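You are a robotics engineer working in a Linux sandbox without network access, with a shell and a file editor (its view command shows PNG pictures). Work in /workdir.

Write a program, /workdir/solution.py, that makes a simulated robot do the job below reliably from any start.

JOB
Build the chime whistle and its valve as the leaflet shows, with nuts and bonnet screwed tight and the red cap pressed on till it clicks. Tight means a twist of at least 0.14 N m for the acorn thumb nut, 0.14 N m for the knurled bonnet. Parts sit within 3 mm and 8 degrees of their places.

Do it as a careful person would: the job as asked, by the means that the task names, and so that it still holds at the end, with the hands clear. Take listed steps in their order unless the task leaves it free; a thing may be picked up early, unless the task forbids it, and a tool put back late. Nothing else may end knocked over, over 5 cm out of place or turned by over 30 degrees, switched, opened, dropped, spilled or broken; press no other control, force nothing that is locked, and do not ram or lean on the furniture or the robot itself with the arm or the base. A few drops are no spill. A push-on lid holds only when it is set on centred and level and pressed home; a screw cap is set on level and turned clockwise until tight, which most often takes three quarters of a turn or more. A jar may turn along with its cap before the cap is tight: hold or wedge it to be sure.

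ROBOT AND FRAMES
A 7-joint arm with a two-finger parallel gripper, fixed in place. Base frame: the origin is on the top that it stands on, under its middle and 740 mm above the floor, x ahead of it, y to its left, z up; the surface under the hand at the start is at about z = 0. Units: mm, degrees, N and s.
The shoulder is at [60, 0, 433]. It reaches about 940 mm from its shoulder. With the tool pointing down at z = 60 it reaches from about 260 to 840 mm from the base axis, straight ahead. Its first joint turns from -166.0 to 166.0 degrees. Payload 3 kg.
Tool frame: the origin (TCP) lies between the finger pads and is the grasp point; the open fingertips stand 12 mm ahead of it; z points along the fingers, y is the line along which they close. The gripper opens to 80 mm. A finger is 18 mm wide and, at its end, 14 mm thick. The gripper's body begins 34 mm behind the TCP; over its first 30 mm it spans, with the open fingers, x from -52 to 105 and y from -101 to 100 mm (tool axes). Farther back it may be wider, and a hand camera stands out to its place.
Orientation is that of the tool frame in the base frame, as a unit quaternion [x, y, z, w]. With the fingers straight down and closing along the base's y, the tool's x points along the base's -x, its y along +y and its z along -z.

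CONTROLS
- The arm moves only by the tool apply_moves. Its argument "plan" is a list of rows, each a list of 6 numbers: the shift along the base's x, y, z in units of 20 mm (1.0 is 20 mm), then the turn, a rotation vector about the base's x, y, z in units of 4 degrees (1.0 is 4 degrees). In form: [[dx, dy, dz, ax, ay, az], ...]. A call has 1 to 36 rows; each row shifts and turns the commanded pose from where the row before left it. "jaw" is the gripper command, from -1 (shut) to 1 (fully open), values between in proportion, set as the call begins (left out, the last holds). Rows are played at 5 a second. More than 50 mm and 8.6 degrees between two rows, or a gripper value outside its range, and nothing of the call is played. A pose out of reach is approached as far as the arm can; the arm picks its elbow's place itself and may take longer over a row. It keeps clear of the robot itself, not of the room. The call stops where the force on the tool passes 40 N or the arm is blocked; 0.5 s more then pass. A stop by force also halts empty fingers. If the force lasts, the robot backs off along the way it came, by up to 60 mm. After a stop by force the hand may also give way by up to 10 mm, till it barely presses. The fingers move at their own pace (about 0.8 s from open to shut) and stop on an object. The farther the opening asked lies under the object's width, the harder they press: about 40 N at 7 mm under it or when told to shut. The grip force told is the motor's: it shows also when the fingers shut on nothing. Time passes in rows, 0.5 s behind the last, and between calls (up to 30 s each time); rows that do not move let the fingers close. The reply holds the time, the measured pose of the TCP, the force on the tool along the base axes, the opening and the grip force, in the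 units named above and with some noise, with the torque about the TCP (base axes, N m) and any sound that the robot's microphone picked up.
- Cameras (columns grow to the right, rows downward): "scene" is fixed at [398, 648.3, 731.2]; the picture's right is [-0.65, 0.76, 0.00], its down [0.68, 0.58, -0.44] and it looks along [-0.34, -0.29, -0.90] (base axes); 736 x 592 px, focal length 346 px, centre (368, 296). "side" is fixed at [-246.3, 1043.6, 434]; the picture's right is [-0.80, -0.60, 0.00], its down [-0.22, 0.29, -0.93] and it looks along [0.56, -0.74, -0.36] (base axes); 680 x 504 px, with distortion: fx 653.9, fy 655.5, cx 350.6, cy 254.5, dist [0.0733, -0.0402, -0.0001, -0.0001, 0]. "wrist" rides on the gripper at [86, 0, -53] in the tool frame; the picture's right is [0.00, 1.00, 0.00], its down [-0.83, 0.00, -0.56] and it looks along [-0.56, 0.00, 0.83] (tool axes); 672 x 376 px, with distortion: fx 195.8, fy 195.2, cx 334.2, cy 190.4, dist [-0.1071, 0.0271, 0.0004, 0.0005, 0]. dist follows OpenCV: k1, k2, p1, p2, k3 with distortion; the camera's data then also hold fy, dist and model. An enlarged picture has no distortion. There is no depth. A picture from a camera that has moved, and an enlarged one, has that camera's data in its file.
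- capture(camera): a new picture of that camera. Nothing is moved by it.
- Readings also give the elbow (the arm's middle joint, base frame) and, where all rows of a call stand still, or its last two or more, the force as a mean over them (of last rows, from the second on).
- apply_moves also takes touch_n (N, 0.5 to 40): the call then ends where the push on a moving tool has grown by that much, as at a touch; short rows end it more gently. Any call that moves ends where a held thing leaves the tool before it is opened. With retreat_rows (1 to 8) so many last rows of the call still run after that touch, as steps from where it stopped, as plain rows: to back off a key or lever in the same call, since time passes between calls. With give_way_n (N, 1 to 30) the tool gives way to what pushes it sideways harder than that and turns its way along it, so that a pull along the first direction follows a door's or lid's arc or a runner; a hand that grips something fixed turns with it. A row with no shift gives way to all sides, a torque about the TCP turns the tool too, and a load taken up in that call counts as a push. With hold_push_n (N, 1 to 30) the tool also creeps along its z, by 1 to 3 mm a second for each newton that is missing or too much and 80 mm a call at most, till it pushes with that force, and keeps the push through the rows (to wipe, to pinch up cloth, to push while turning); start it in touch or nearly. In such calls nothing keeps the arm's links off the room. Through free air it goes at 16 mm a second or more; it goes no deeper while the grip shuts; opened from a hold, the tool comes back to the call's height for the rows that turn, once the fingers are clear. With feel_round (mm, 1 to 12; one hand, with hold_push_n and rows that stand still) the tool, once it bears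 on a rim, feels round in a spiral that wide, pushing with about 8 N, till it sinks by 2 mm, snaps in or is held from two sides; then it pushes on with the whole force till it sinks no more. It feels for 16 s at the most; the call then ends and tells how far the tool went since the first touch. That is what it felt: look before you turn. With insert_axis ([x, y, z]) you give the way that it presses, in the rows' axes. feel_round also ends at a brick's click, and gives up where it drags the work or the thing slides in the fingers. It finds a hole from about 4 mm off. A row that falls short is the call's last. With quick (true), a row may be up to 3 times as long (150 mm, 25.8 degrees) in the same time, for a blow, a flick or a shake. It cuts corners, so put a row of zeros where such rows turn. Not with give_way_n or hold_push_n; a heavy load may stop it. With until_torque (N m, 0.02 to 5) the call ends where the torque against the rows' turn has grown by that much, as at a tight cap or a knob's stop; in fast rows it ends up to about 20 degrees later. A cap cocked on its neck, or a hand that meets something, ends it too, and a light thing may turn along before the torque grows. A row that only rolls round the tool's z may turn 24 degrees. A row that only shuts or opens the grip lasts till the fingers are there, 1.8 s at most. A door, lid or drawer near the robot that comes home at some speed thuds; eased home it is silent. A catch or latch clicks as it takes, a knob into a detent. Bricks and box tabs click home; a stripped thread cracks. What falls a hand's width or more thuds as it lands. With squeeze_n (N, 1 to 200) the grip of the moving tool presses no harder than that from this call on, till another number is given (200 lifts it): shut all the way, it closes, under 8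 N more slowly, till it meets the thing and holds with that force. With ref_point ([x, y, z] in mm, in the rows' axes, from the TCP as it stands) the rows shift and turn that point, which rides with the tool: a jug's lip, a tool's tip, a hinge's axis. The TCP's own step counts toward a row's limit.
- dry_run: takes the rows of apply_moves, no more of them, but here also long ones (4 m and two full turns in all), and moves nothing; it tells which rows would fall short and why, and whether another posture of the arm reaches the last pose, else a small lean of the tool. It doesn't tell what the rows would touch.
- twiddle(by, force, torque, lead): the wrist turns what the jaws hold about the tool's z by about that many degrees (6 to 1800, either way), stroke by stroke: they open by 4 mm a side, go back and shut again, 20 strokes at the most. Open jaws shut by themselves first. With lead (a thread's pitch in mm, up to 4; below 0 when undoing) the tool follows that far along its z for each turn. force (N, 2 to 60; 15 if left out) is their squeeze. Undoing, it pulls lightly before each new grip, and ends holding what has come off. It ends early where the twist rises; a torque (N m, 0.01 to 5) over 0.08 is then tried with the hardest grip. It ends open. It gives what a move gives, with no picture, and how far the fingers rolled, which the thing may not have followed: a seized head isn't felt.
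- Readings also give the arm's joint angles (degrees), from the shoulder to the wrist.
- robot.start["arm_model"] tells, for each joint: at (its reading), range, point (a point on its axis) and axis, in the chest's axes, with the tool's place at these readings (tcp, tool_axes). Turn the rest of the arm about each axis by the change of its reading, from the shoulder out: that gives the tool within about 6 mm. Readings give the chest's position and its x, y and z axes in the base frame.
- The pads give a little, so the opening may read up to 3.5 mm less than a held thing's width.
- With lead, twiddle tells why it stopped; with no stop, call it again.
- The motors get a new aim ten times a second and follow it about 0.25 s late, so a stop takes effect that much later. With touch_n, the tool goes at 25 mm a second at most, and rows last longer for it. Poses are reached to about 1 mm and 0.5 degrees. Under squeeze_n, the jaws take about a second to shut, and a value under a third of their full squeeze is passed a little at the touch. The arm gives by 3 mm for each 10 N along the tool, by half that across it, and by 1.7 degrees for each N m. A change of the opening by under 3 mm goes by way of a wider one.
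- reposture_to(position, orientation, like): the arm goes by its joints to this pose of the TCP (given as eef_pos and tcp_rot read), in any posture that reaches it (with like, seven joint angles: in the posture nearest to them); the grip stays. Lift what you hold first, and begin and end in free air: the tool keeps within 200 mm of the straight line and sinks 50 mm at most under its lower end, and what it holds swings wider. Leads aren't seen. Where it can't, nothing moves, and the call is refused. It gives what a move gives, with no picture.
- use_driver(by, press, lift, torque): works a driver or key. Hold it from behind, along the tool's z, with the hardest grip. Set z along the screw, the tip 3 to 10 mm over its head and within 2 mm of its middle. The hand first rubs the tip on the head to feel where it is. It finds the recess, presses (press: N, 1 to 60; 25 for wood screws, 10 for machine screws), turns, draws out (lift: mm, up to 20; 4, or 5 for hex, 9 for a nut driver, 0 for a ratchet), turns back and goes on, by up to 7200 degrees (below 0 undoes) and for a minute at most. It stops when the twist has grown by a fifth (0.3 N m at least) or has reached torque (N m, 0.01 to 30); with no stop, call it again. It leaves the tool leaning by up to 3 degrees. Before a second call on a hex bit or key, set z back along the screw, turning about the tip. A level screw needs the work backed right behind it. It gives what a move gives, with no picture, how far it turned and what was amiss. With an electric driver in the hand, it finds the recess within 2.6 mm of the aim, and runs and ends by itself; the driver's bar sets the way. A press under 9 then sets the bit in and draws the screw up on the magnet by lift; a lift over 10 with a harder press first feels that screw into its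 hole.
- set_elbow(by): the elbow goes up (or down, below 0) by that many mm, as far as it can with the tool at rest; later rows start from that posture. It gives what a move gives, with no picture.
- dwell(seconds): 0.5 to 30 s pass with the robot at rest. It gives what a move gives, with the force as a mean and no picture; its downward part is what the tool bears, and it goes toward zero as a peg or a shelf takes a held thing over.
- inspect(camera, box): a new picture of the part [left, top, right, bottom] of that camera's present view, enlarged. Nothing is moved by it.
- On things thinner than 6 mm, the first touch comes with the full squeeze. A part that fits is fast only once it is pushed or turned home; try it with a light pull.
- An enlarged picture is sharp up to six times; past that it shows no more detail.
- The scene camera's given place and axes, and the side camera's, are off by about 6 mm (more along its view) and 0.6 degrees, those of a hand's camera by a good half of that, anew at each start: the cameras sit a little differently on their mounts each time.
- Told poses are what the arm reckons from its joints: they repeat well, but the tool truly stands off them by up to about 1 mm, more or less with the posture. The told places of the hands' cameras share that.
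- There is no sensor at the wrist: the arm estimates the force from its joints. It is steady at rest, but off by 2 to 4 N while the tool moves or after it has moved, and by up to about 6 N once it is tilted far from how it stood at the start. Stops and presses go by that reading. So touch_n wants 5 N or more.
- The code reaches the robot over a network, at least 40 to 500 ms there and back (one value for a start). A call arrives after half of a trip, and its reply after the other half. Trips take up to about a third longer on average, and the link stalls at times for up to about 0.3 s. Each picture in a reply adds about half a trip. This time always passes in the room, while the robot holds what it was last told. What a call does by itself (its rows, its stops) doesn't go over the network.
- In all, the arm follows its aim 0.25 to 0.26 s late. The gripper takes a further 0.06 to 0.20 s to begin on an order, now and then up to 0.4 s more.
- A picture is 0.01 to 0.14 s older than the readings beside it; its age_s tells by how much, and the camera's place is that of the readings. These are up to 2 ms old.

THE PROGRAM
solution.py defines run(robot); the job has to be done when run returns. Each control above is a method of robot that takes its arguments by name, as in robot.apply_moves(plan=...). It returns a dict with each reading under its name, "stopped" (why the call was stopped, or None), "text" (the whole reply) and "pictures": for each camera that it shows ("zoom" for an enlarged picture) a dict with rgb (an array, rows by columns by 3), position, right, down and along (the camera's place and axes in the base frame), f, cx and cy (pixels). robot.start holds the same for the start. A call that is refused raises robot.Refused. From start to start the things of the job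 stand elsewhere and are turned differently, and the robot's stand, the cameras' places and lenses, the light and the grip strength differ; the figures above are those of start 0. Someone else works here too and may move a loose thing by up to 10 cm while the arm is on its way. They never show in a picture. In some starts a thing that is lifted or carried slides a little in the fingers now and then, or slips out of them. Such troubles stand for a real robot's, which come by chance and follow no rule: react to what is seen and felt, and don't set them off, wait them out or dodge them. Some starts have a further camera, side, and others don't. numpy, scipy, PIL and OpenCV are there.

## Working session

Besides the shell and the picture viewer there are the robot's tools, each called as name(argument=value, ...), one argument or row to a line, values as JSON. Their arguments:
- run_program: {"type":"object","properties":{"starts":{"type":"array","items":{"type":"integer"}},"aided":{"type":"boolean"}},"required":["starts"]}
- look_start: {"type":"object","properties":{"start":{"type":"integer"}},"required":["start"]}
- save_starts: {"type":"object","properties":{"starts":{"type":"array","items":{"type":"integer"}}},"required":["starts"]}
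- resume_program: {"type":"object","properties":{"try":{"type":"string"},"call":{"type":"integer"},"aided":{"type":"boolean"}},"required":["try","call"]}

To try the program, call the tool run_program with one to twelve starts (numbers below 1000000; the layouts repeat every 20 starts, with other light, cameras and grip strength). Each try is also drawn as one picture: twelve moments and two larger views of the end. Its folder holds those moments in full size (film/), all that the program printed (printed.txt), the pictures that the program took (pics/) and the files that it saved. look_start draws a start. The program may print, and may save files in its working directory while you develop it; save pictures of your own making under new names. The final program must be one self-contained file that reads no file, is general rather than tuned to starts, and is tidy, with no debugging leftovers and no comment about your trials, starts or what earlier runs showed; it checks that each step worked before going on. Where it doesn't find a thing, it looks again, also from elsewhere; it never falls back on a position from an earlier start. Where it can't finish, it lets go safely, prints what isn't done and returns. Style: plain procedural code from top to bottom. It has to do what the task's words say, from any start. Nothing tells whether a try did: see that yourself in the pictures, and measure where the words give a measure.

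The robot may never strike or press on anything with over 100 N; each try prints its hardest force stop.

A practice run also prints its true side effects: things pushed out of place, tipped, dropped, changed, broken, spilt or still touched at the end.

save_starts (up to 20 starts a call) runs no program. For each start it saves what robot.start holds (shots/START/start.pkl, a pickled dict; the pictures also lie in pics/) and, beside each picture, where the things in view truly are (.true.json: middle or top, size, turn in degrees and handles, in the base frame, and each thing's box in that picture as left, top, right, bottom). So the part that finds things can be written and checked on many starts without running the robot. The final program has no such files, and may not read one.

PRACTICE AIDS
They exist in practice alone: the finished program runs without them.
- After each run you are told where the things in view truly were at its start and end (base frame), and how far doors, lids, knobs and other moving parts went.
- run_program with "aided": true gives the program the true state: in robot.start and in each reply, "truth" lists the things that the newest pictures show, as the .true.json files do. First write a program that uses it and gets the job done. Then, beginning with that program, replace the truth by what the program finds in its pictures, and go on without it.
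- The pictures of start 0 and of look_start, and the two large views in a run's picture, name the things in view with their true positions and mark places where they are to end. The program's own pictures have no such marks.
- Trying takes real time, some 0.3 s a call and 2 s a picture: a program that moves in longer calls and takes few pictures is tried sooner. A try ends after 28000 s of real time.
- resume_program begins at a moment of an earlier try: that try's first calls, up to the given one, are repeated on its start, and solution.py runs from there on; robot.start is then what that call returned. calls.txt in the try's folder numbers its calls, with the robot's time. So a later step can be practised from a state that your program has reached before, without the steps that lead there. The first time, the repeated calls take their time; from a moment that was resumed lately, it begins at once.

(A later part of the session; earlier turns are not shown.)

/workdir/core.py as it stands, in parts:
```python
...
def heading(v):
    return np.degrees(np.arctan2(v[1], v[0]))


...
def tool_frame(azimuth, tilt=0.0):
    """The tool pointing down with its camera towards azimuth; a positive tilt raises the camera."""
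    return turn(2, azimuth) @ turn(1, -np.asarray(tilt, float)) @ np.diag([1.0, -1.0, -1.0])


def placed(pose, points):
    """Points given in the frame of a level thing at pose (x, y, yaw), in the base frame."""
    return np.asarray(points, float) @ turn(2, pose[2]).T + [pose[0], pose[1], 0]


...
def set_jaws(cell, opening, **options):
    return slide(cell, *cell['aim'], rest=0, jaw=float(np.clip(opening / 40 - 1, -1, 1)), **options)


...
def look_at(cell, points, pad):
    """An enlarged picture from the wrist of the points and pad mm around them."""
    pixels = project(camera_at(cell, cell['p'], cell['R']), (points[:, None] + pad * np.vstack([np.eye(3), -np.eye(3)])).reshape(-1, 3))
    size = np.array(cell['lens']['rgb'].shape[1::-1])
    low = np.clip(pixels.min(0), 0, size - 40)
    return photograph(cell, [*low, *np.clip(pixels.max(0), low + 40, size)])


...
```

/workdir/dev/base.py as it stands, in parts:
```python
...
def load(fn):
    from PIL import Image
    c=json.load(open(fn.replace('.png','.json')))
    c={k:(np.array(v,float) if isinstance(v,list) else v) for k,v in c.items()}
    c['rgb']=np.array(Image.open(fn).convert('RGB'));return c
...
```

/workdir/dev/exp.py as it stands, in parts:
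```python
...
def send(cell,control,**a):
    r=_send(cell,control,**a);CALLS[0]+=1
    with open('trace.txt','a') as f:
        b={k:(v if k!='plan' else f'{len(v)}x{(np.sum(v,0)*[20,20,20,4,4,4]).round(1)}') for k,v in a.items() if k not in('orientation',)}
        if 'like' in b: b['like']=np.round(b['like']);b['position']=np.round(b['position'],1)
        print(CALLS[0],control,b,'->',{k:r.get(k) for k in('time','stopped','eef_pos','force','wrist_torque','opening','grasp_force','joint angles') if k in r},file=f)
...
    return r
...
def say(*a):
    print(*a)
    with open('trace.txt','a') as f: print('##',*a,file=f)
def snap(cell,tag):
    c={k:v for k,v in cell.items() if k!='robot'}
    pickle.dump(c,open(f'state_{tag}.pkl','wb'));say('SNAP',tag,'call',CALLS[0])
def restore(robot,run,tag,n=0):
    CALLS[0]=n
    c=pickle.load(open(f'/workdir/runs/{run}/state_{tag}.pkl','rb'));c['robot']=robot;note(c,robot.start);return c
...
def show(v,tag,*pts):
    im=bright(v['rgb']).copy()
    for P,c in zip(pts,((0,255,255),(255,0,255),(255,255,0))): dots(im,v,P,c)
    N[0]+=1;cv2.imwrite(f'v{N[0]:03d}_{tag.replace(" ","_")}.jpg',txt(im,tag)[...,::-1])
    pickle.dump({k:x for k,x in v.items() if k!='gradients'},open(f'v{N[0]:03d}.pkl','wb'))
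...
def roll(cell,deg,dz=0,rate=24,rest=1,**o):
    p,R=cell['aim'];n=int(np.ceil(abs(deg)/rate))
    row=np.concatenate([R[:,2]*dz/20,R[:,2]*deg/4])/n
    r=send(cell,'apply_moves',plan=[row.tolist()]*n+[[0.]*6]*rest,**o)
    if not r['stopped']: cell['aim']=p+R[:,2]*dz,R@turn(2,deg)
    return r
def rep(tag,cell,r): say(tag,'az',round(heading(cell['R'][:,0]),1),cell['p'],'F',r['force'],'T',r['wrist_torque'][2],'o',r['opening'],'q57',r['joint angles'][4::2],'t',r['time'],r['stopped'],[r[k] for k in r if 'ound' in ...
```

```bash
cd /workdir; cat src/60_plan* dev/aid.py dev/exp.py solution.py
```

```text
# ---------------------------------------------------------------- planning a grasp

def crowding(clearance):
    return 3 * np.exp(-clearance / 2.5)


def hold_of(name, lean, height, ahead):
    """A part in the tool frame, gripped at height up its axis and ahead mm in front of the TCP."""
    axis = tool_frame(0, lean)[2]
    return dict(name=name, axis=axis, foot=ahead * UP - height * axis)


def fits_hand(hold):
    boxes = hand_model(int(np.ceil(SHAPES[hold['name']]['width'])))[0]
    gaps = box_distance(surface(hold)[:, None], boxes[:, 0], boxes[:, 1]).min(0)
    return gaps[:2].min() > -0.4 and gaps[2:].min() > 1.5


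def upright_frame(hold, azimuth):
    """The tool's orientation that makes a held part stand upright, the camera towards azimuth."""
    R = tool_frame(azimuth, np.degrees(np.arctan2(hold['axis'][0], -hold['axis'][2])))
    return spin(np.degrees(np.cross(R @ hold['axis'], UP))) @ R


def viewpoint(cell, room, hold, R, tip, posture):
    """A place near a tip from which the wrist camera sees it past the fingers and the held part."""
    around = tip + corners((-7, -7, -10), (7, 7, 0))
    forwards = unit(np.cross(UP, R[:, 1]))
    for up, back in ((22, 0), (22, 18), (38, 0), (25, 40), (50, 20), (30, 65), (60, 45), (25, -30), (50, -40), (80, 0)):
        p = tip + up * UP - back * forwards - R @ hold['foot']
        view = dict(camera_at(cell, p, R), tool=(p, R, SHAPES[hold['name']]['width']))
        hidden = behind_hand(view, around) | behind_part(SHAPES[hold['name']], p + R @ hold['foot'], UP, around, view['p'])
        if in_picture(view, project(view, around), 25).all() and not hidden.any():
            load = p + surface(hold) @ R.T
            if hand_clearance(room, p, R, 40) > 8 and cdist(load[::3], room[1]).min() > 8 and block_distance(room, load).min() > 10:
                found = posture_for(room, p, R, posture, 0.03)
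                if found and found[1] < 8:
                    return p, found[0]
    return None


def plan_placing(cell, room, hold, place):
    """The best way to bring a held part down on its place, or None."""
    opening = SHAPES[hold['name']]['width'] + 8
    tip = placed(cell['manifold'], place['over'])
    stud = np.array([0, 0, place['over'][2] - place['home']]) - np.outer(np.arange(0, 60, 2), UP)
    stud = hold['foot'] + (stud[:, 2:] - np.arange(0, place['drop'] + 1, 2)).T[..., None] * hold['axis']
    palm = hand_model(int(np.ceil(opening)))[0][6:]
    least = 2 * np.argmax(box_distance(stud[:, :, None], palm[:, 0], palm[:, 1]).min((1, 2)) > 3)
    ways = []
    for azimuth in cell['manifold'][2] + np.arange(0, 360, 15):
        R = upright_frame(hold, azimuth)
        home = tip * [1, 1, 0] + place['home'] * UP - R @ hold['foot']
        for drop in np.arange(least, min(least + 10, place['drop']) + 1, 2):
            clearance = hand_clearance(room, home + drop * UP, R, opening)
            if clearance > (0.5 if drop + 2 > place['drop'] else 2.5):
                clearance = min(hand_clearance(room, home + (drop + up) * UP, R, opening) for up in (0, 15, 35, 60))
                found = posture_for(room, home + drop * UP, R, cell['joints']) if clearance > 0.5 else None
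                if found:
                    ways.append((found[1] + crowding(clearance) + drop / 40, azimuth, drop, found[0], R))
                break
    for cost, azimuth, drop, posture, R in sorted(ways, key=lambda way: way[0]):
        found = viewpoint(cell, room, hold, R, tip, posture)
        if found:
            return dict(cost=cost, azimuth=azimuth, drop=drop, R=R, view=found[0], posture=found[1])
    return None


def grasps(part):
    """The ways to take hold of a part, the handiest first: cost, hold and the tool's orientation."""
    shape, tilt = SHAPES[part['name']], angle_between(part['axis'], UP)
    lying = turn(2, heading(part['axis'])) @ turn(1, tilt)
    leans = np.array([0, 10, -10, 20, -20, 32, -32, 45, 60]) if tilt < 8 else np.arange(-70, 126, 8)
    found = []
    for lean in leans:
        frames = lying @ tool_frame(np.arange(0, 360, 15), lean)
        slant, roll = np.degrees(np.arccos(-frames[:, 2, 2].clip(-1, 1))), np.degrees(np.arcsin(np.abs(frames[:, 2, 1]).clip(0, 1)))
        usable = (slant < 66) & (roll < 35)
        for rank, height in enumerate(shape['grips']):
            for ahead in (0, 3, 6, 8):
                hold = hold_of(part['name'], lean, height, ahead)
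                if usable.any() and fits_hand(hold):
                    cost = abs(lean) / (25 if lean > 0 else 15) + (slant / 35) ** 2 + (roll / 18) ** 2 + 0.4 * rank + (ahead / 7) ** 2
                    found += [(c, (lean, height, ahead), hold, R) for c, R in zip(cost[usable], frames[usable])]
    return sorted(found, key=lambda grasp: grasp[0])


def plan_pick(cell, part, place):
    """The best grasp of a loose part that also lets it be put on its place, or None."""
    room, width = room_of(cell, part), SHAPES[part['name']]['width']
    best, placings = None, {}
    for cost, key, hold, R in grasps(part):
        if best and cost + 1 > best['cost']:
            break
        if key in placings and placings[key] is None:
            continue
        p = part['foot'] - R @ hold['foot']
        way = unit(UP - R[:, 2]) if R[2, 2] > -0.9 else UP
        for spare in (16, 8):
            clearance = hand_clearance(room, p, R, width + spare)
            if clearance > 3:
                break
        cost += crowding(clearance) + (16 - spare) / 16
        if clearance < 0.6 or (best and cost > best['cost']):
            continue
        low = posture_for(room, p, R, cell['joints'])
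        high = low and posture_for(room, p + HOVER * way, R, low[0], 0.03)
        if not high or high[1] > low[1] + 5 or min(hand_clearance(room, p + d * way, R, width + spare) for d in (12, 30, HOVER)) < 0.6:
            continue
        if key not in placings:
            placings[key] = plan_placing(cell, room, hold, place) if place else dict(cost=0)
        if placings[key] and (best is None or cost + low[1] + placings[key]['cost'] < best['cost']):
            best = dict(cost=cost + low[1] + placings[key]['cost'], hold=hold, key=key, p=p, R=R, way=way,
                        opening=width + spare, posture=high[0], placing=placings[key])
    return best
from dv import *
NAMES={'small steam chamber':'small chamber'}
def short(n): return n.replace('whistle ','').replace('steam ','').replace('valve ','').replace('acorn thumb ','').replace('knurled ','')
def new_cell(robot,start):
    cell=dict(robot=robot,error=np.zeros(6),manifold=None,leaflet=None,boards=[],loose=[],built=[],held=None)
    note(cell,start); v=as_view(start['pictures']['wrist'])
    cell['lens']=v; cell['mount']=((v['told_p']-cell['p'])@cell['R'],v['told_R']@cell['R'])
    return cell
def from_truth(cell,T):
    cell['loose']=[]
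    for t in T:
        n=short(t['name'])
        if n=='manifold': cell['manifold']=np.array([t['centre'][0],t['centre'][1],t['yaw']],float)
        elif n in SHAPES:
            z=10 if t['foot_top_z'][0]>5 else 0
            if t['tilt']<5: cell['loose'].append(dict(name=n,foot=np.array([t['centre'][0],t['centre'][1],z],float),axis=UP))
            else:
                a=pointing(t['yaw'],t['tilt']); cell['loose'].append(dict(name=n,foot=np.array(t['centre'],float)-a*SHAPES[n]['height']/2,axis=a))
from aid import *
import os
CALLS=[0];LOG=[]
_send=core.send
def send(cell,control,**a):
    r=_send(cell,control,**a);CALLS[0]+=1
    with open('trace.txt','a') as f:
        b={k:(v if k!='plan' else f'{len(v)}x{(np.sum(v,0)*[20,20,20,4,4,4]).round(1)}') for k,v in a.items() if k not in('orientation',)}
        if 'like' in b: b['like']=np.round(b['like']);b['position']=np.round(b['position'],1)
        print(CALLS[0],control,b,'->',{k:r.get(k) for k in('time','stopped','eef_pos','force','wrist_torque','opening','grasp_force','joint angles') if k in r},file=f)
        if r.get('stopped') or 'ound' in r.get('text','') or control=='twiddle': print('    TEXT',r['text'].split('chest axes')[-1][52:].replace('\n',' | '),file=f)
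    return r
core.send=send
def say(*a):
    print(*a)
    with open('trace.txt','a') as f: print('##',*a,file=f)
def snap(cell,tag):
    c={k:v for k,v in cell.items() if k!='robot'}
    pickle.dump(c,open(f'state_{tag}.pkl','wb'));say('SNAP',tag,'call',CALLS[0])
def restore(robot,run,tag,n=0):
    CALLS[0]=n
    c=pickle.load(open(f'/workdir/runs/{run}/state_{tag}.pkl','rb'));c['robot']=robot;note(c,robot.start);return c
N=[0]
def show(v,tag,*pts):
    im=bright(v['rgb']).copy()
    for P,c in zip(pts,((0,255,255),(255,0,255),(255,255,0))): dots(im,v,P,c)
    N[0]+=1;cv2.imwrite(f'v{N[0]:03d}_{tag.replace(" ","_")}.jpg',txt(im,tag)[...,::-1])
    pickle.dump({k:x for k,x in v.items() if k!='gradients'},open(f'v{N[0]:03d}.pkl','wb'))
def edges_of(part,v): return outline(SHAPES[part['name']],part['foot'],part['axis'],v['p'])[0]
def man_edges(cell,v,pose,dz=0): return placed(pose,manifold_edges(cell,relative(pose,v['p'])-dz*UP)[0])+dz*UP
def calibrate(cell):
    pose=cell['manifold'];c=placed(pose,np.zeros(3));views=[];room=room_of(cell)
    for a,x,z in ((180,-70,200),(180,70,200),(90,0,215),(270,0,215)):
        R=tool_frame(heading(c-SHOULDER)+a);p=placed(pose,[x,0,z])+R[:,0]*15
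        f=posture_for(room,p,R,cell['joints'])
        if not f or hand_clearance(room,p,R,80)<15: continue
        travel(cell,p,R,f[0]);views.append(look_at(cell,placed(pose,np.vstack([corners(*PLATE),list(STUDS.values())])),8))
    x,s,e=fit_manifold(cell,views,pose,[3,3,1,.01,3,3,8,.4,.4,.4],[8,6,4,3,2,1.5,1,.7,.5,.4])
    say('calib',x,s,e);cell['manifold']=x[:3];cell['error']=x[4:]
    for v in views: show(correct(v,x[4:]),'calib',man_edges(cell,v,x))
def measure(cell,part):
    sh=SHAPES[part['name']];v=look_at(cell,surface(part),10)
    d=best_shift(v,*outline(sh,part['foot'],part['axis'],v['p']),5);ray=unit(middle(part)-v['p']);d=d-ray*d[2]/ray[2]
    st=part['axis'][2]>.99
    new,s=fit_part([v],dict(part,foot=part['foot']+d),[3,3,.3]+([.01]*3 if st else [1,1,8]),[1.5,1,.7,.5,.3,.25])
    say('measure',part['name'],new['foot']-part['foot'],round(s,2));show(v,'m '+part['name'],edges_of(new,v));part.update(new)
def in_hand(cell):
    h=cell['held'];v=look_at(cell,carried(cell,cell['p'],cell['R']),6);p,R,_=v['tool']
    part=dict(h,foot=p+R@h['foot'],axis=R@h['axis'])
    new,s=fit_part([v],part,[1.5,.4,.7,.2,.15,.2],[1.5,1,.7,.5,.3,.25],R)
    n=dict(h,foot=(new['foot']-p)@R,axis=new['axis']@R)
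    say('inhand',n['foot']-h['foot'],n['axis']-h['axis'],round(s,2));show(v,'h '+h['name'],edges_of(new,v));cell['held']=n
def pick(cell,part,place,meas=True):
    pl=plan_pick(cell,part,place);say('plan',part['name'],pl['key'],round(pl['cost'],1))
    travel(cell,pl['p']+HOVER*pl['way'],pl['R'],pl['posture'])
    if meas: measure(cell,part)
    R=pl['R'];p=part['foot']-R@pl['hold']['foot']
    set_jaws(cell,pl['opening'])
    go(cell,p+15*pl['way'],R,rest=0);r=slide(cell,p,R,speed=40,rest=2,touch_n=10);say('at',cell['p']-p,r['stopped'])
    r=set_jaws(cell,0);say('grip',r['opening'],r['grasp_force'],r['force'])
    cell['held']=dict(name=part['name'],foot=(part['foot']-cell['p'])@cell['R'],axis=part['axis']@cell['R'])
    cell['loose']=[q for q in cell['loose'] if q is not part]
    try:
        go(cell,p+HOVER*pl['way'],R,rest=2)
        if cell['opening']<2: raise Trouble('empty')
    except Trouble as e:
        say('TROUBLE',e);cell['held']=None;cell['loose'].append(part);return pick(cell,part,place)
    in_hand(cell);return pl
def aim(cell,place):
    pl=plan_placing(cell,room_of(cell),cell['held'],place);say('placing',pl['azimuth']-cell['manifold'][2],pl['drop'])
    travel(cell,pl['view'],pl['R'],pl['posture'])
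    if cell['opening']<2: raise Trouble('lost')
    in_hand(cell)
    pose=cell['manifold'];tip=placed(pose,place['over']);h=cell['held']
    vs=[look_at(cell,placed(pose,np.vstack([corners(*PLATE),list(STUDS.values())])),5),look_at(cell,tip[None]-[0,0,6],18)]
    keep=lambda v,P:~behind_part(SHAPES[h['name']],v['tool'][0]+v['tool'][1]@h['foot'],v['tool'][1]@h['axis'],P,v['p'])
    x,s,e=fit_manifold(cell,vs,pose,[1.5,1.5,.3,1]+[.001]*6,[1.5,1,.7,.5,.3],keep)
    t2=placed(x,place['over'])+x[3]*UP;say('aim',t2-tip,round(s,2),e[:4])
    for v in vs: show(v,'aim',man_edges(cell,v,x,x[3]))
    R=upright_frame(h,pl['azimuth'])
    return pl,R,t2-place['over'][2]*UP-R@h['foot']
def insert(cell,key,off=(0,0,0),extra=3,tn=12):
    place=SEATS[key];pl,R,base=aim(cell,place);base=base+off
    go(cell,base+(place['entry']+20)*UP,R,rest=0);go(cell,base+(place['entry']+4)*UP,R,rest=2);say('above',cell['p']-base)
    snap(cell,'above_'+key.replace(' ','_'))
    goal=place['home']+pl['drop']-(extra if pl['drop']==0 else 0)
    for k in range(3):
        r=slide(cell,base+goal*UP,R,speed=25,touch_n=tn);say('down',cell['p']-base,'goal',goal,bool(r['stopped']),r['force'])
        if not r['stopped'] or (cell['p']-base)[2]<goal+extra+1.5: break
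    return base
def let_go(cell,key,z=None):
    h=cell['held'];place=SEATS[key]
    r=set_jaws(cell,SHAPES[h['name']]['width']+8);say('open',r['opening']);cell['held']=None
    go(cell,cell['p']*[1,1,0]+UP*max(cell['p'][2]+50,place['over'][2]+35),rest=2)
    part=dict(name=h['name'],axis=UP,foot=place['over']*[1,1,0]+UP*(z or place['home']))
    w=dict(part,foot=placed(cell['manifold'],part['foot']));v=look_at(cell,surface(w),15)
    new,s=fit_part([v],w,[.5,.5,5,.5,.5,.01],[3,2,1.5,1,.7,.5,.3]);say('seated',new['foot']-w['foot'],round(s,2));show(v,'s '+key,edges_of(new,v))
    cell['built'].append(part);snap(cell,key.replace(' ','_'))
def first(cell,n): return [p for p in cell['loose'] if p['name']==n][0]

def around(cell,tag,P,pad=25,azs=(180,90),tilt=-20,d=45):
    for a in azs:
        R=tool_frame(cell['manifold'][2]+a,tilt);p=P-R[:,2]*d+UP*25
        f=posture_for(room_of(cell),p,R,cell['joints'])
        if f and hand_clearance(room_of(cell),p,R,80)>8:
            travel(cell,p,R,f[0]);v=look_at(cell,P[None],pad);show(v,tag,man_edges(cell,v,cell['manifold']))
def roll(cell,deg,dz=0,rate=24,rest=1,**o):
    p,R=cell['aim'];n=int(np.ceil(abs(deg)/rate))
    row=np.concatenate([R[:,2]*dz/20,R[:,2]*deg/4])/n
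    r=send(cell,'apply_moves',plan=[row.tolist()]*n+[[0.]*6]*rest,**o)
    if not r['stopped']: cell['aim']=p+R[:,2]*dz,R@turn(2,deg)
    return r
def rep(tag,cell,r): say(tag,'az',round(heading(cell['R'][:,0]),1),cell['p'],'F',r['force'],'T',r['wrist_torque'][2],'o',r['opening'],'q57',r['joint angles'][4::2],'t',r['time'],r['stopped'],[r[k] for k in r if 'ound' in k or 'allow' in k])
import sys; sys.path.insert(0,'/workdir/dev')
from exp import *
def run(robot):
    s=int(os.getcwd().split('start')[-1]);t=robot.start['time']
    if s==32:
        cell=restore(robot,'008_start32','nut_on',113)
        R=tool_frame(heading(cell['R'][:,0]));p=cell['p']+UP*2.5
        go(cell,p,R);rep('free',cell,roll(cell,-40));rep('free',cell,roll(cell,-100));rep('free',cell,roll(cell,10,rate=5))
        rep('grip',cell,set_jaws(cell,0))
        for k in range(22):
            r=roll(cell,10,rate=5,until_torque=.3);rep(k,cell,r)
            if r['stopped']: break
        rep('open',cell,set_jaws(cell,30))
    else:
        cell=restore(robot,'011_start52','bonnet_on',99);p,R=pickle.load(open('/workdir/runs/011_start52/state_bonnet_on.pkl','rb'))['aim'];cell['aim']=p,R
        for k in range(2): rep('down',cell,slide(cell,p-8*UP,R,speed=10,touch_n=8+4*k))
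        for k in range(14):
            r=roll(cell,45 if k==0 else 90,.3,rate=15,until_torque=.25);rep(k,cell,r)
            if r['stopped']: break
            set_jaws(cell,35);roll(cell,-90,rest=0);set_jaws(cell,0)
        rep('open',cell,set_jaws(cell,36));cell['held']=None
        go(cell,cell['p']+50*UP,rest=2);show(look_at(cell,placed(cell['manifold'],[[92,0,80]]),36),'bonnet');snap(cell,'bonnet')
```

View /workdir/start0/pics/000_scene.png

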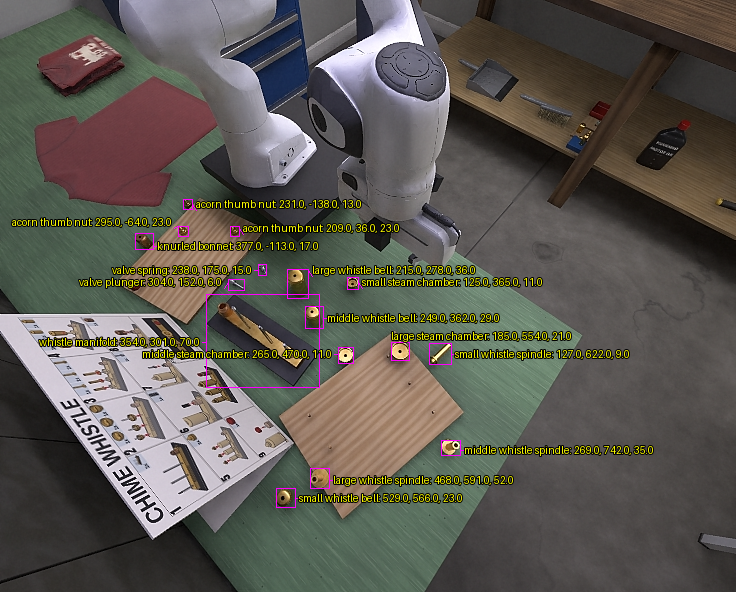

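```bash
cd /workdir; ls runs/013_start52 runs/013_start52/* | head -60; cut -c1-420 runs/013_start52/trace.txt; cat runs/013_start52/printed.txt | cut -c1-400; cat dev/dv.py
```

```text
runs/013_start52/calls.txt
runs/013_start52/film.png
runs/013_start52/printed.txt
runs/013_start52/solution.py
runs/013_start52/state_bonnet.pkl
runs/013_start52/trace.txt
runs/013_start52/v001.pkl
runs/013_start52/v001_bonnet.jpg

runs/013_start52:
calls.txt
film
film.png
pics
printed.txt
solution.py
state_bonnet.pkl
trace.txt
v001.pkl
v001_bonnet.jpg

runs/013_start52/film:
00_79s.png
01_86s.png
02_91s.png
03_96s.png
04_101s.png
05_107s.png
06_120s.png
07_127s.png
08_135s.png
09_143s.png
10_151s.png
11_156s.png

runs/013_start52/pics:
124_zoom.json
124_zoom.png
131_zoom.json
131_zoom.png
100 apply_moves {'plan': '5x[ 0.  0. -8.  0.  0.  0.]', 'touch_n': 8} -> {'time': 148.9, 'stopped': "stopped in row 2: the force on the tool changed by as much as was asked; the commanded pose now lies on the row's line, as far along as the tool got", 'eef_pos': [357.1, 95.3, 85.6], 'force': [3.0, 0.3, 1.6], 'wrist_torque': [0.16, 0.18, 0.23], 'opening': 25.7, 'grasp_force': 24.1, 'joint angles': [17.6, 25.0, -0.8, 1
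    TEXT ] | stopped in row 2: the force on the tool changed by as much as was asked; the commanded pose now lies on the row's line, as far along as the tool got
## down az -73.2 [357.1  95.3  85.6] F [3.0, 0.3, 1.6] T 0.23 o 25.7 q57 [-3.2, -86.8] t 148.9 stopped in row 2: the force on the tool changed by as much as was asked; the commanded pose now lies on the row's line, as far along as the tool got [[360.0, -280.0]]
101 apply_moves {'plan': '6x[ 0.   0.  -8.4  0.   0.   0. ]', 'touch_n': 12} -> {'time': 150.5, 'stopped': "stopped in row 4: the force on the tool changed by as much as was asked; the commanded pose now lies on the row's line, as far along as the tool got", 'eef_pos': [357.1, 94.9, 84.4], 'force': [4.1, -0.2, -2.8], 'wrist_torque': [0.08, 0.18, 0.16], 'opening': 25.7, 'grasp_force': 24.1, 'joint angles': [17.6, 25.2
    TEXT ] | stopped in row 4: the force on the tool changed by as much as was asked; the commanded pose now lies on the row's line, as far along as the tool got
## down az -73.2 [357.1  94.9  84.4] F [4.1, -0.2, -2.8] T 0.16 o 25.7 q57 [-3.3, -86.7] t 150.5 stopped in row 4: the force on the tool changed by as much as was asked; the commanded pose now lies on the row's line, as far along as the tool got [[360.0, -280.0]]
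102 apply_moves {'plan': '4x[  0.    0.   -0.3   0.2   0.2 -45. ]', 'until_torque': 0.25} -> {'time': 152.1, 'stopped': 'stopped in row 4: the torque grew by the amount asked; the commanded pose is now the measured one', 'eef_pos': [357.0, 97.9, 84.6], 'force': [-2.0, 3.9, 1.1], 'wrist_torque': [-0.07, 0.1, 0.19], 'opening': 25.0, 'grasp_force': 23.6, 'joint angles': [17.1, 25.2, 4.8, 164.2, 14.6, -9.4, -58.0]}
    TEXT ] | stopped in row 4: the torque grew by the amount asked; the commanded pose is now the measured one
## 0 az -114.9 [357.   97.9  84.6] F [-2.0, 3.9, 1.1] T 0.19 o 25.0 q57 [14.6, -58.0] t 152.1 stopped in row 4: the torque grew by the amount asked; the commanded pose is now the measured one [[320.0, -320.0]]
103 apply_moves {'plan': '1x[0. 0. 0. 0. 0. 0.]', 'jaw': -0.09999999999999998} -> {'time': 154.2, 'stopped': None, 'eef_pos': [357.0, 97.9, 84.6], 'force': [-0.2, -0.5, -0.1], 'wrist_torque': [0.04, -0.09, 0.11], 'opening': 36.0, 'grasp_force': 0.1, 'joint angles': [17.2, 25.2, 4.8, 164.2, 14.6, -9.4, -57.9]}
## open az -115.0 [357.   97.9  84.6] F [-0.2, -0.5, -0.1] T 0.11 o 36.0 q57 [14.6, -57.9] t 154.2 None [[320.0, -320.0]]
104 apply_moves {'plan': '5x[ 0.  0. 50.  0.  0.  0.]'} -> {'time': 155.9, 'stopped': None, 'eef_pos': [356.1, 96.3, 134.7], 'force': [1.3, -0.3, -0.9], 'wrist_torque': [0.14, 0.12, 0.02], 'opening': 36.0, 'grasp_force': 0.0, 'joint angles': [24.2, 11.6, -1.7, 168.5, 15.0, 0.2, -57.6]}
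105 inspect {'camera': 'wrist', 'box': [289, 165, 387, 253]} -> {'stopped': None}
## SNAP bonnet call 105
down az -73.2 [357.1  95.3  85.6] F [3.0, 0.3, 1.6] T 0.23 o 25.7 q57 [-3.2, -86.8] t 148.9 stopped in row 2: the force on the tool changed by as much as was asked; the commanded pose now lies on the row's line, as far along as the tool got [[360.0, -280.0]]
down az -73.2 [357.1  94.9  84.4] F [4.1, -0.2, -2.8] T 0.16 o 25.7 q57 [-3.3, -86.7] t 150.5 stopped in row 4: the force on the tool changed by as much as was asked; the commanded pose now lies on the row's line, as far along as the tool got [[360.0, -280.0]]
0 az -114.9 [357.   97.9  84.6] F [-2.0, 3.9, 1.1] T 0.19 o 25.0 q57 [14.6, -58.0] t 152.1 stopped in row 4: the torque grew by the amount asked; the commanded pose is now the measured one [[320.0, -320.0]]
open az -115.0 [357.   97.9  84.6] F [-0.2, -0.5, -0.1] T 0.11 o 36.0 q57 [14.6, -57.9] t 154.2 None [[320.0, -320.0]]
SNAP bonnet call 105
import sys,pickle,json,time,glob; sys.path.insert(0,'/workdir'); sys.path.insert(0,'/workdir/dev')
from core import *
import core
from rect import hcat,vcat
from base import load,shot
np.set_printoptions(precision=2,suppress=True,linewidth=170)
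def rs(i,s=.7): return cv2.resize(i,None,fx=s,fy=s,interpolation=cv2.INTER_AREA)
def dots(im,v,P,col=(0,255,255),r=1):
    for u in project(v,P): cv2.circle(im,(int(u[0]*8),int(u[1]*8)),r*6,col,-1,cv2.LINE_AA,3)
    return im
def txt(im,t,y=14,col=(255,255,0),x=3): cv2.putText(im,str(t),(int(x),int(y)),0,.45,col,1,cv2.LINE_AA);return im
def grid(ims,n,out=None): return vcat([hcat(ims[i:i+n]) for i in range(0,len(ims),n)],out)
def bright(im,g=.75): return np.clip((im/255.)**g*255,0,255).astype('u1')
def truth(s):
    d={}
    for c in ('scene','wrist','side'):
        try:
            for t in json.load(open(f'/workdir/shots/{s}/pics/000_{c}.true.json'))['things']: d[(t['name'],tuple(t['centre']))]=t
        except FileNotFoundError: pass
    out=[]
    for t in d.values():
        n=t['name'].replace('whistle ','').replace('steam ','').replace('valve ','').replace('acorn thumb ','').replace('knurled ','')
        out.append(dict(t,name=n,centre=np.array(t['centre'])))
    return out
```

View /workdir/runs/013_start52/v001_bonnet.jpg

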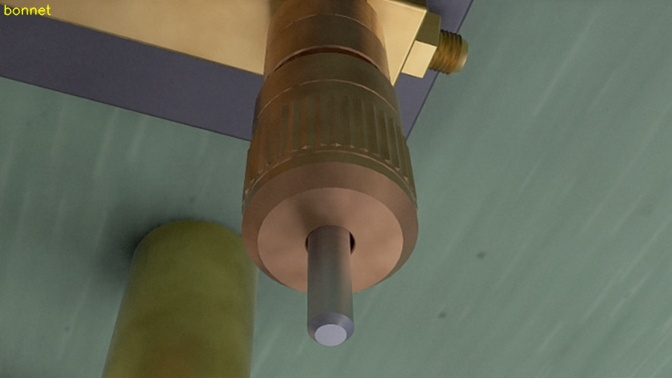

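```bash
cd /workdir; cut -c1-330 runs/011_start52/trace.txt | tail -32; ls runs/011_start52 runs/004_start0 | head -80
```

```text
79 reposture_to {'position': array([519.5, -14.5, 432. ]), 'like': array([  -2.,  -15.,    0.,  135.,    0.,   60., -148.])} -> {'time': 120.3, 'stopped': None, 'eef_pos': [519.8, -13.3, 431.2], 'force': [-0.5, -0.8, -1.1], 'wrist_torque': [0.07, -0.26, 0.07], 'opening': 69.5, 'grasp_force': 0.1, 'joint angles': [-0.6, -14.8, -1
80 reposture_to {'position': array([ 374., -184.,  132.]), 'like': array([ -30.,   16.,   -0.,  160.,    1.,    4., -106.])} -> {'time': 122.7, 'stopped': None, 'eef_pos': [373.6, -183.6, 131.6], 'force': [1.9, 1.1, -1.3], 'wrist_torque': [0.12, 0.2, 0.11], 'opening': 69.5, 'grasp_force': 0.0, 'joint angles': [-31.5, 15.6, 1.0, 
81 apply_moves {'plan': '3x[  0.  -0. -32.  -0.  -0.  -0.]'} -> {'time': 124.8, 'stopped': None, 'eef_pos': [374.6, -184.2, 99.8], 'force': [1.3, 1.8, 0.7], 'wrist_torque': [-0.13, 0.08, 0.2], 'opening': 69.5, 'grasp_force': 0.0, 'joint angles': [-31.2, 22.9, 0.5, 157.8, -0.6, -0.8, -105.0]}
82 inspect {'camera': 'wrist', 'box': [304, 154, 370, 227]} -> {'stopped': None}
## measure bonnet [ 0.18 -0.79  0.13] 0.85
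83 apply_moves {'plan': '1x[0. 0. 0. 0. 0. 0.]', 'jaw': 0.050000000000000044} -> {'time': 126.8, 'stopped': None, 'eef_pos': [374.5, -184.1, 99.7], 'force': [0.8, 2.4, 0.6], 'wrist_torque': [-0.2, 0.04, 0.2], 'opening': 41.6, 'grasp_force': 0.0, 'joint angles': [-31.2, 22.9, 0.5, 157.8, -0.6, -0.8, -105.0]}
84 apply_moves {'plan': '3x[  0.2  -0.8 -49.9   0.    0.    0. ]'} -> {'time': 128.1, 'stopped': None, 'eef_pos': [374.3, -185.1, 49.8], 'force': [1.2, 1.2, 2.1], 'wrist_torque': [-0.22, 0.08, 0.18], 'opening': 41.6, 'grasp_force': 0.3, 'joint angles': [-31.0, 34.1, 0.1, 153.4, -1.4, -7.5, -104.6]}
85 apply_moves {'plan': '4x[  0.   0. -15.   0.   0.   0.]', 'touch_n': 10} -> {'time': 129.9, 'stopped': None, 'eef_pos': [374.5, -185.2, 35.1], 'force': [1.1, -0.4, 0.6], 'wrist_torque': [0.14, 0.06, 0.15], 'opening': 41.6, 'grasp_force': 0.0, 'joint angles': [-30.9, 37.3, -0.1, 151.9, -1.5, -9.2, -104.4]}
## at [ 0.32 -0.41 -0.03] None
86 apply_moves {'plan': '1x[0. 0. 0. 0. 0. 0.]', 'jaw': -1.0} -> {'time': 131.2, 'stopped': None, 'eef_pos': [374.5, -185.2, 35.2], 'force': [1.5, -0.1, 0.4], 'wrist_torque': [0.11, 0.19, 0.12], 'opening': 25.7, 'grasp_force': 23.8, 'joint angles': [-30.9, 37.3, 0.0, 151.9, -1.5, -9.2, -104.4]}
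## grip 25.7 23.8 [1.5, -0.1, 0.4]
87 apply_moves {'plan': '5x[ 0.  0. 65.  0.  0.  0.]'} -> {'time': 133.0, 'stopped': None, 'eef_pos': [374.1, -185.3, 100.1], 'force': [1.8, 1.0, -1.8], 'wrist_torque': [-0.08, 0.13, -0.04], 'opening': 25.7, 'grasp_force': 23.7, 'joint angles': [-31.8, 22.9, 0.5, 157.8, -2.6, -0.6, -103.7]}
88 inspect {'camera': 'wrist', 'box': [296, 217, 384, 329]} -> {'stopped': None}
## inhand [-1.02 -0.52 -0.03] [-0. -0.  0.] 0.79
## placing 149.99999999999997 0.0
89 apply_moves {'plan': '2x[-0.1 -0.5 45.   0.   0.   0. ]'} -> {'time': 134.7, 'stopped': None, 'eef_pos': [374.5, -185.8, 144.9], 'force': [2.6, -0.3, 0.0], 'wrist_torque': [0.05, 0.2, -0.03], 'opening': 25.7, 'grasp_force': 24.5, 'joint angles': [-33.7, 12.7, 2.3, 160.5, -2.4, 6.9, -103.9]}
90 reposture_to {'position': array([515.2, -64.3, 432. ]), 'like': array([ -8., -15.,   0., 135.,   0.,  60., -97.])} -> {'time': 136.9, 'stopped': None, 'eef_pos': [515.0, -64.4, 432.9], 'force': [1.6, -2.3, -2.1], 'wrist_torque': [0.36, 0.04, -0.01], 'opening': 25.7, 'grasp_force': 24.1, 'joint angles': [-9.1, -15.0, 1.0, 134.
91 reposture_to {'position': array([357.6,  95.6, 156. ]), 'like': array([ 17.,   6.,   1., 170.,   1.,   4., -90.])} -> {'time': 139.2, 'stopped': None, 'eef_pos': [357.3, 96.0, 155.9], 'force': [1.6, 0.0, 0.4], 'wrist_torque': [0.04, 0.19, 0.16], 'opening': 25.7, 'grasp_force': 23.7, 'joint angles': [14.2, 5.6, 3.1, 170.2, -1.
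92 apply_moves {'plan': '3x[ 0.  0.  0.  0. -0.  0.]'} -> {'time': 140.5, 'stopped': None, 'eef_pos': [357.6, 95.9, 156.1], 'force': [0.9, 0.2, 0.3], 'wrist_torque': [0.08, 0.17, 0.1], 'opening': 25.7, 'grasp_force': 24.4, 'joint angles': [14.1, 5.6, 3.1, 170.2, -1.4, 3.8, -88.2]}
93 inspect {'camera': 'wrist', 'box': [294, 218, 381, 330]} -> {'stopped': None}
## inhand [-0.12 -0.01  0.17] [-0. -0.  0.] 0.81
94 inspect {'camera': 'wrist', 'box': [0, 0, 391, 196]} -> {'stopped': None}
95 inspect {'camera': 'wrist', 'box': [310, 188, 362, 230]} -> {'stopped': None}
## aim [-0.32 -0.52  0.01] 0.76 [0.07 0.06 0.06 0.2 ]
96 apply_moves {'plan': '1x[-0.3 -0.6 -1.8  0.  -0.1  0. ]'} -> {'time': 142.8, 'stopped': None, 'eef_pos': [357.7, 94.6, 154.3], 'force': [1.9, 0.6, -0.4], 'wrist_torque': [0.11, 0.3, 0.15], 'opening': 25.7, 'grasp_force': 23.2, 'joint angles': [14.2, 6.1, 2.8, 170.2, -1.6, 3.2, -88.2]}
97 apply_moves {'plan': '3x[  0.   0. -16.   0.   0.   0.]'} -> {'time': 144.2, 'stopped': None, 'eef_pos': [357.7, 94.7, 138.5], 'force': [0.2, -0.8, -0.1], 'wrist_torque': [0.12, -0.02, 0.09], 'opening': 25.7, 'grasp_force': 24.0, 'joint angles': [15.6, 10.6, 1.1, 169.2, -2.8, -0.2, -87.3]}
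## above [  0.43  -0.21 113.28]
## SNAP above_bonnet call 97
98 apply_moves {'plan': '12x[  0.   0. -53.   0.   0.   0.]', 'touch_n': 7} -> {'time': 147.3, 'stopped': None, 'eef_pos': [357.3, 95.0, 85.6], 'force': [1.3, 1.4, 2.3], 'wrist_torque': [0.08, 0.19, 0.28], 'opening': 25.7, 'grasp_force': 24.0, 'joint angles': [17.6, 25.0, -0.8, 165.0, -3.1, -10.2, -86.9]}
## down [ 0.03  0.09 60.38] goal 60.0 False [1.3, 1.4, 2.3]
## SNAP bonnet_on call 98
99 inspect {'camera': 'wrist', 'box': [260, 196, 410, 369]} -> {'stopped': None}
runs/004_start0:
calls.txt
film
film.png
pics
printed.txt
solution.py

runs/011_start52:
calls.txt
film
film.png
pics
printed.txt
solution.py
state_above_bonnet.pkl
state_above_plunger.pkl
state_bonnet_on.pkl
state_plunger.pkl
state_plunger2.pkl
trace.txt
v001.pkl
v001_m_plunger.jpg
v002.pkl
v002_h_plunger.jpg
v003.pkl
v003_h_plunger.jpg
v004.pkl
v004_aim.jpg
v005.pkl
v005_aim.jpg
v006.pkl
v006_s_plunger.jpg
v007.pkl
v007_plunger_in.jpg
v008.pkl
v008_m_bonnet.jpg
v009.pkl
v009_h_bonnet.jpg
v010.pkl
v010_h_bonnet.jpg
v011.pkl
v011_aim.jpg
v012.pkl
v012_aim.jpg
v013.pkl
v013_bonnet_on.jpg
```

```bash
cd /workdir; cut -c1-150 runs/012_start32/printed.txt; grep -A1 twiddle runs/009_start32/trace.txt runs/010_start32/trace.txt | cut -c1-600
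```

```text
free az -139.0 [492.  -28.8 120.9] F [-0.7, -1.3, -0.4] T -0.04 o 30.7 q57 [-7.3, -39.1] t 305.4 None [[210.0, -210.0]]
free az -38.5 [491.9 -28.4 120.9] F [-0.3, -1.2, -0.8] T 0.09 o 30.7 q57 [-38.5, -116.6] t 307.4 None [[310.0, -110.0]]
free az -48.9 [491.7 -28.8 120.7] F [-0.8, -0.8, -0.4] T 0.14 o 30.7 q57 [-35.7, -108.4] t 308.8 None [[300.0, -120.0]]
grip az -48.8 [491.9 -28.7 120.7] F [-0.2, -0.4, 0.0] T 0.1 o 18.7 q57 [-35.8, -108.4] t 310.0 None [[300.0, -120.0]]
0 az -58.7 [491.6 -29.  120.6] F [-1.4, -0.6, -1.3] T -0.09 o 18.7 q57 [-33.1, -100.5] t 311.4 None [[290.0, -130.0]]
1 az -68.8 [491.6 -29.4 120.6] F [-0.6, -1.3, 0.2] T 0.15 o 18.8 q57 [-30.2, -92.6] t 312.8 None [[280.0, -140.0]]
2 az -78.8 [491.5 -29.3 120.6] F [-0.5, -1.1, 0.0] T 0.05 o 19.1 q57 [-27.3, -84.9] t 314.7 None [[270.0, -150.0]]
3 az -88.7 [491.3 -29.1 120.6] F [-1.0, -1.6, 0.6] T 0.01 o 19.3 q57 [-24.2, -77.3] t 316.0 None [[260.0, -160.0]]
4 az -99.0 [491.3 -28.8 120.5] F [-0.5, -1.2, -0.7] T 0.13 o 19.0 q57 [-21.2, -69.1] t 317.9 None [[250.0, -170.0]]
5 az -108.8 [491.3 -28.9 120.5] F [-0.1, -1.9, 0.4] T 0.09 o 18.7 q57 [-18.1, -61.6] t 319.6 None [[240.0, -180.0]]
6 az -118.8 [491.1 -29.2 120.5] F [-1.0, -0.7, 0.7] T 0.14 o 19.0 q57 [-15.3, -53.6] t 321.0 None [[230.0, -190.0]]
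7 az -128.6 [491.3 -28.7 120.5] F [-1.9, -2.2, -0.2] T 0.14 o 19.2 q57 [-12.0, -46.2] t 322.5 None [[220.0, -200.0]]
8 az -138.9 [491.2 -28.8 120.4] F [0.0, 0.1, -0.2] T 0.08 o 19.2 q57 [-8.5, -38.6] t 324.3 None [[210.0, -210.0]]
9 az -148.9 [491.1 -29.  120.4] F [-4.2, -0.9, -0.3] T 0.12 o 19.0 q57 [-5.1, -31.2] t 326.1 None [[200.0, -220.0]]
10 az -158.6 [491.6 -28.7 120.4] F [1.0, -0.1, -1.1] T 0.18 o 18.6 q57 [-1.7, -24.0] t 327.9 None [[190.0, -230.0]]
11 az -168.9 [491.4 -28.8 120.4] F [0.0, -1.8, 0.6] T 0.11 o 19.0 q57 [1.7, -16.3] t 330.1 None [[180.0, -240.0]]
12 az -178.9 [491.2 -28.8 120.7] F [-1.7, 0.3, 0.5] T 0.1 o 19.3 q57 [5.1, -8.8] t 332.0 None [[170.0, -250.0]]
13 az 171.2 [491.1 -28.8 121.1] F [-1.4, -0.6, -1.0] T -0.02 o 19.0 q57 [8.4, -1.3] t 333.8 None [[160.0, -260.0]]
14 az 161.1 [491.1 -28.6 121.3] F [-1.1, -1.2, 0.3] T 0.11 o 18.7 q57 [11.7, 6.4] t 335.2 None [[150.0, -270.0]]
15 az 151.3 [491.6 -28.8 121.3] F [-0.5, -1.3, -0.3] T 0.15 o 18.7 q57 [14.9, 13.7] t 336.6 None [[140.0, -280.0]]
16 az 141.3 [491.3 -28.6 121.3] F [0.0, -0.2, -0.1] T 0.19 o 19.0 q57 [18.2, 21.4] t 338.4 None [[130.0, -290.0]]
17 az 131.3 [491.4 -28.6 121.3] F [-1.2, 1.3, -0.8] T 0.08 o 19.1 q57 [21.3, 29.0] t 339.8 None [[120.0, -300.0]]
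18 az 121.3 [491.5 -28.6 121.3] F [-1.3, -2.0, -1.0] T 0.04 o 19.0 q57 [24.4, 36.7] t 341.6 None [[110.0, -310.0]]
19 az 111.2 [491.6 -28.7 121.3] F [-0.8, -1.3, -0.3] T -0.01 o 18.6 q57 [27.4, 44.6] t 343.5 None [[100.0, -320.0]]
20 az 101.1 [491.6 -28.7 121.3] F [-1.1, -1.3, 0.3] T 0.2 o 18.8 q57 [30.3, 52.6] t 345.3 None [[90.0, -330.0]]
21 az 91.1 [491.6 -28.7 121.3] F [-0.9, -1.4, -0.5] T 0.14 o 19.1 q57 [33.1, 60.4] t 347.1 None [[80.0, -340.0]]
open az 91.1 [491.8 -28.8 120.5] F [-1.1, -1.2, -1.8] T 0.04 o 30.1 q57 [33.1, 60.4] t 349.0 None [[80.0, -340.0]]
runs/010_start32/trace.txt:111 twiddle {'by': 720, 'force': 25, 'torque': 0.2, 'lead': 1.0} -> {'time': 203.1, 'stopped': None, 'eef_pos': [492.0, -28.9, 121.7], 'force': [-0.8, 0.0, -1.1], 'wrist_torque': [0.08, -0.13, -0.11], 'opening': 30.8, 'grasp_force': 0.1, 'joint angles': [10.3, 23.3, -9.7, 146.7, 23.8, 11.1, -23.5]}
runs/010_start32/trace.txt-    TEXT ] | fingers rolled: 720.0 | strokes: 5
--
runs/010_start32/trace.txt:112 twiddle {'by': 720, 'force': 25, 'torque': 0.2, 'lead': 1.0} -> {'time': 253.3, 'stopped': None, 'eef_pos': [491.5, -29.1, 118.9], 'force': [-1.1, -1.5, -0.2], 'wrist_torque': [0.17, -0.27, -0.07], 'opening': 30.8, 'grasp_force': 0.0, 'joint angles': [1.3, 23.3, -3.1, 147.2, 12.0, 9.7, -14.6]}
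runs/010_start32/trace.txt-    TEXT ] | fingers rolled: 720.0 | strokes: 6
--
runs/010_start32/trace.txt:113 twiddle {'by': 720, 'force': 25, 'torque': 0.2, 'lead': 1.0} -> {'time': 302.8, 'stopped': None, 'eef_pos': [491.3, -29.0, 118.5], 'force': [-0.6, -1.5, -0.1], 'wrist_torque': [0.2, -0.13, 0.11], 'opening': 30.7, 'grasp_force': 0.1, 'joint angles': [-2.1, 23.3, -0.6, 147.3, 8.5, 9.3, -11.9]}
runs/010_start32/trace.txt-    TEXT ] | fingers rolled: 720.0 | strokes: 6
```

```bash
cd /workdir; cat > solution.py <<'E'
import sys; sys.path.insert(0,'/workdir/dev')
from exp import *
def tw(cell,**a):
    r=core.send(cell,'twiddle',**a);rep(str(a),cell,r);say('   ',r['text'].split('chest axes')[-1][52:].replace('\n',' | '),[k for k in r if k not in('text','pictures')][10:]);return r
def run(robot):
    s=int(os.getcwd().split('start')[-1]);t=robot.start['time']
    if s==32:
        cell=restore(robot,'008_start32','nut_on',113)
        R=tool_frame(heading(cell['R'][:,0]));p=cell['p']+UP*2.5
        go(cell,p,R)
        tw(cell,by=360,force=15,torque=.2,lead=1.)
        tw(cell,by=60,force=15,torque=.3,lead=1.)
        tw(cell,by=60,force=15,torque=.6,lead=1.)
        go(cell,p,R)
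        for ut in (.15,.2,.25,.3,.4,.5):
            rep('free',cell,roll(cell,-60,until_torque=.15));set_jaws(cell,0)
            rep(ut,cell,roll(cell,60,rate=6,until_torque=ut));rep('open',cell,set_jaws(cell,30));go(cell,p,R)
    else:
        cell=restore(robot,'011_start52','bonnet_on',99);p,R=pickle.load(open('/workdir/runs/011_start52/state_bonnet_on.pkl','rb'))['aim'];cell['aim']=p,R
        rep('start',cell,set_jaws(cell,36));cell['held']=None
        for k in range(12):
            r=tw(cell,by=90,force=15,torque=.2,lead=1.5)
            go(cell,p*[1,1,0]+UP*cell['p'][2],R)
        go(cell,cell['p']+50*UP,rest=2);show(look_at(cell,placed(cell['manifold'],[[92,0,80]]),36),'bonnet');snap(cell,'bonnet')
E
```

```text
(no output)
```

resume_program(
  try="010_start32",
  call=113,
)

```text
start 32: the program ran to its end; ended at 408 s after 35 calls; force stops 0; side effects: none; picture: runs/014_start32/film.png
truly, at the start (base frame, mm): whistle manifold middle [424.0, 34.0, 70.0], turned 137.0 degrees; small steam chamber middle [779.0, 256.0, 11.0], turned 126.0 degrees; small whistle spindle middle [615.0, 187.0, 39.0], turned -26.0 degrees; small whistle bell middle [740.0, 341.0, 23.0], turned -129.0 degrees; middle steam chamber middle [617.0, 309.0, 21.0], turned 55.0 degrees; middle whistle spindle middle [653.0, 128.0, 45.0], turned -42.0 degrees; middle whistle bell middle [732.0, 218.0, 39.0], turned 148.0 degrees; large steam chamber middle [846.0, 147.0, 11.0], turned 128.0 degrees; large whistle spindle middle [769.0, 20.0, 42.0], turned 59.0 degrees; large whistle bell middle [431.0, 167.0, 36.0], turned -99.0 degrees; valve spring middle [523.0, -93.0, 15.0], turned 117.0 degrees; valve plunger middle [322.0, -313.0, 32.0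], turned -44.0 degrees; acorn thumb nut middle [143.0, -285.0, 23.0], turned -137.0 degrees; acorn thumb nut middle [331.0, -392.0, 13.0], turned -30.0 degrees; acorn thumb nut middle [196.0, -376.0, 13.0], turned 1.0 degrees; knurled bonnet middle [374.0, -184.0, 27.0], turned 13.0 degrees
truly, at the end (base frame, mm): whistle manifold middle [424.0, 34.0, 70.0], turned 137.0 degrees; small steam chamber middle [491.0, -29.0, 42.0], turned 125.0 degrees; small whistle spindle middle [491.0, -29.0, 72.0], turned -43.0 degrees; small whistle bell middle [491.0, -29.0, 83.0], turned 83.0 degrees; middle steam chamber middle [617.0, 309.0, 21.0], turned 55.0 degrees; middle whistle spindle middle [653.0, 128.0, 45.0], turned -43.0 degrees; middle whistle bell middle [732.0, 218.0, 39.0], turned 148.0 degrees; large steam chamber middle [846.0, 147.0, 11.0], turned 128.0 degrees; large whistle spindle middle [769.0, 20.0, 42.0], turned 59.0 degrees; large whistle bell middle [431.0, 167.0, 36.0], turned -99.0 degrees; valve spring middle [523.0, -93.0, 15.0], turned 117.0 degrees; valve plunger middle [322.0, -313.0, 32.0], turned -44.0 degrees; acorn thumb nut middle [491.0, -29.0, 118.0], turned -96.0 degrees; acorn thumb nut middle [331.0, -392.0, 13.0], turned -30.0 degrees; acorn thumb nut middle [196.0, -376.0, 13.0], turned 1.0 degrees; knurled bonnet middle [374.0, -184.0, 27.0], turned 13.0 degrees
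lled: 60.0 | strokes: 1 ['elbow', 'chest position', 'chest axes', 'fingers rolled', 'strokes']
free az -118.8 [491.3 -28.6 121.3] F [0.0, -0.5, -0.5] T 0.04 o 31.0 q57 [-16.3, -52.7] t 356.2 None [[230.0, -190.0]]
0.15 az -120.4 [491.6 -28.9 121.5] F [-1.0, -1.1, 0.7] T 0.02 o 18.8 q57 [-15.7, -51.7] t 358.7 stopped in row 2: the torque grew by the amount asked; the commanded pose is now the measured one [[230.0, -190.0]]
open az -119.7 [491.6 -28.9 121.4] F [-0.1, 0.2, -0.2] T 0.01 o 29.8 q57 [-15.9, -52.1] t 359.9 None [[230.0, -190.0]]
free az -118.3 [491.1 -28.7 120.1] F [-0.2, -1.6, -0.3] T 0.03 o 29.8 q57 [-17.1, -52.7] t 364.2 None [[230.0, -190.0]]
0.2 az -122.1 [491.3 -29.2 120.1] F [-1.0, -1.7, 1.2] T -0.06 o 19.0 q57 [-16.0, -49.6] t 366.6 stopped in row 3: the torque grew by the amount asked; the commanded pose is now the measured one [[230.0, -200.0]]
open az -122.1 [491.3 -29.2 120.1] F [-0.9, -1.6, 0.3] T 0.0 o 29.9 q57 [-16.0, -49.7] t 367.8 None [[230.0, -200.0]]
free az -119.1 [491.4 -28.5 120.8] F [-1.0, -0.9, 0.7] T 0.06 o 29.9 q57 [-16.8, -52.2] t 372.0 None [[230.0, -190.0]]
0.25 az -178.9 [491.4 -29.  121.1] F [-0.6, -1.2, -0.8] T 0.1 o 19.1 q57 [2.9, -7.1] t 377.6 None [[170.0, -250.0]]
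open az -179.4 [491.4 -29.  121.1] F [-0.8, -1.5, -0.5] T 0.01 o 30.1 q57 [3.1, -6.8] t 378.9 None [[170.0, -250.0]]
free az -119.1 [491.5 -29.1 120.8] F [-1.4, -0.6, -0.6] T 0.04 o 30.1 q57 [-17.6, -51.5] t 381.7 None [[230.0, -190.0]]
0.3 az -129.1 [491.5 -28.8 120.8] F [-1.1, -0.8, -0.2] T -0.03 o 19.2 q57 [-14.4, -43.9] t 384.3 stopped in row 3: the torque grew by the amount asked; the commanded pose is now the measured one [[220.0, -200.0]]
open az -129.1 [491.5 -28.8 120.8] F [-0.5, -0.9, -0.6] T 0.04 o 30.1 q57 [-14.4, -43.9] t 385.5 None [[220.0, -200.0]]
free az -118.7 [491.7 -29.1 120.4] F [-0.2, -0.4, -0.8] T 0.14 o 30.1 q57 [-18.3, -51.5] t 389.6 None [[230.0, -190.0]]
0.4 az -178.9 [491.9 -29.  121.2] F [0.6, 0.8, -0.7] T 0.16 o 19.0 q57 [2.1, -6.6] t 394.8 None [[170.0, -250.0]]
open az -178.9 [491.9 -29.  121.2] F [-0.3, -1.1, 0.5] T 0.14 o 30.0 q57 [2.2, -6.6] t 396.5 None [[170.0, -250.0]]
free az -118.8 [491.7 -28.9 120.9] F [-1.0, -0.9, 0.1] T 0.01 o 30.0 q57 [-18.5, -51.3] t 399.4 None [[230.0, -190.0]]
0.5 az -178.9 [491.4 -29.  120.7] F [-0.5, -0.5, 0.3] T 0.19 o 19.2 q57 [1.8, -6.4] t 404.9 None [[170.0, -250.0]]
open az -179.0 [491.4 -29.  120.6] F [-0.7, 0.0, -0.5] T 0.16 o 30.2 q57 [1.9, -6.3] t 406.3 None [[170.0, -250.0]]
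```

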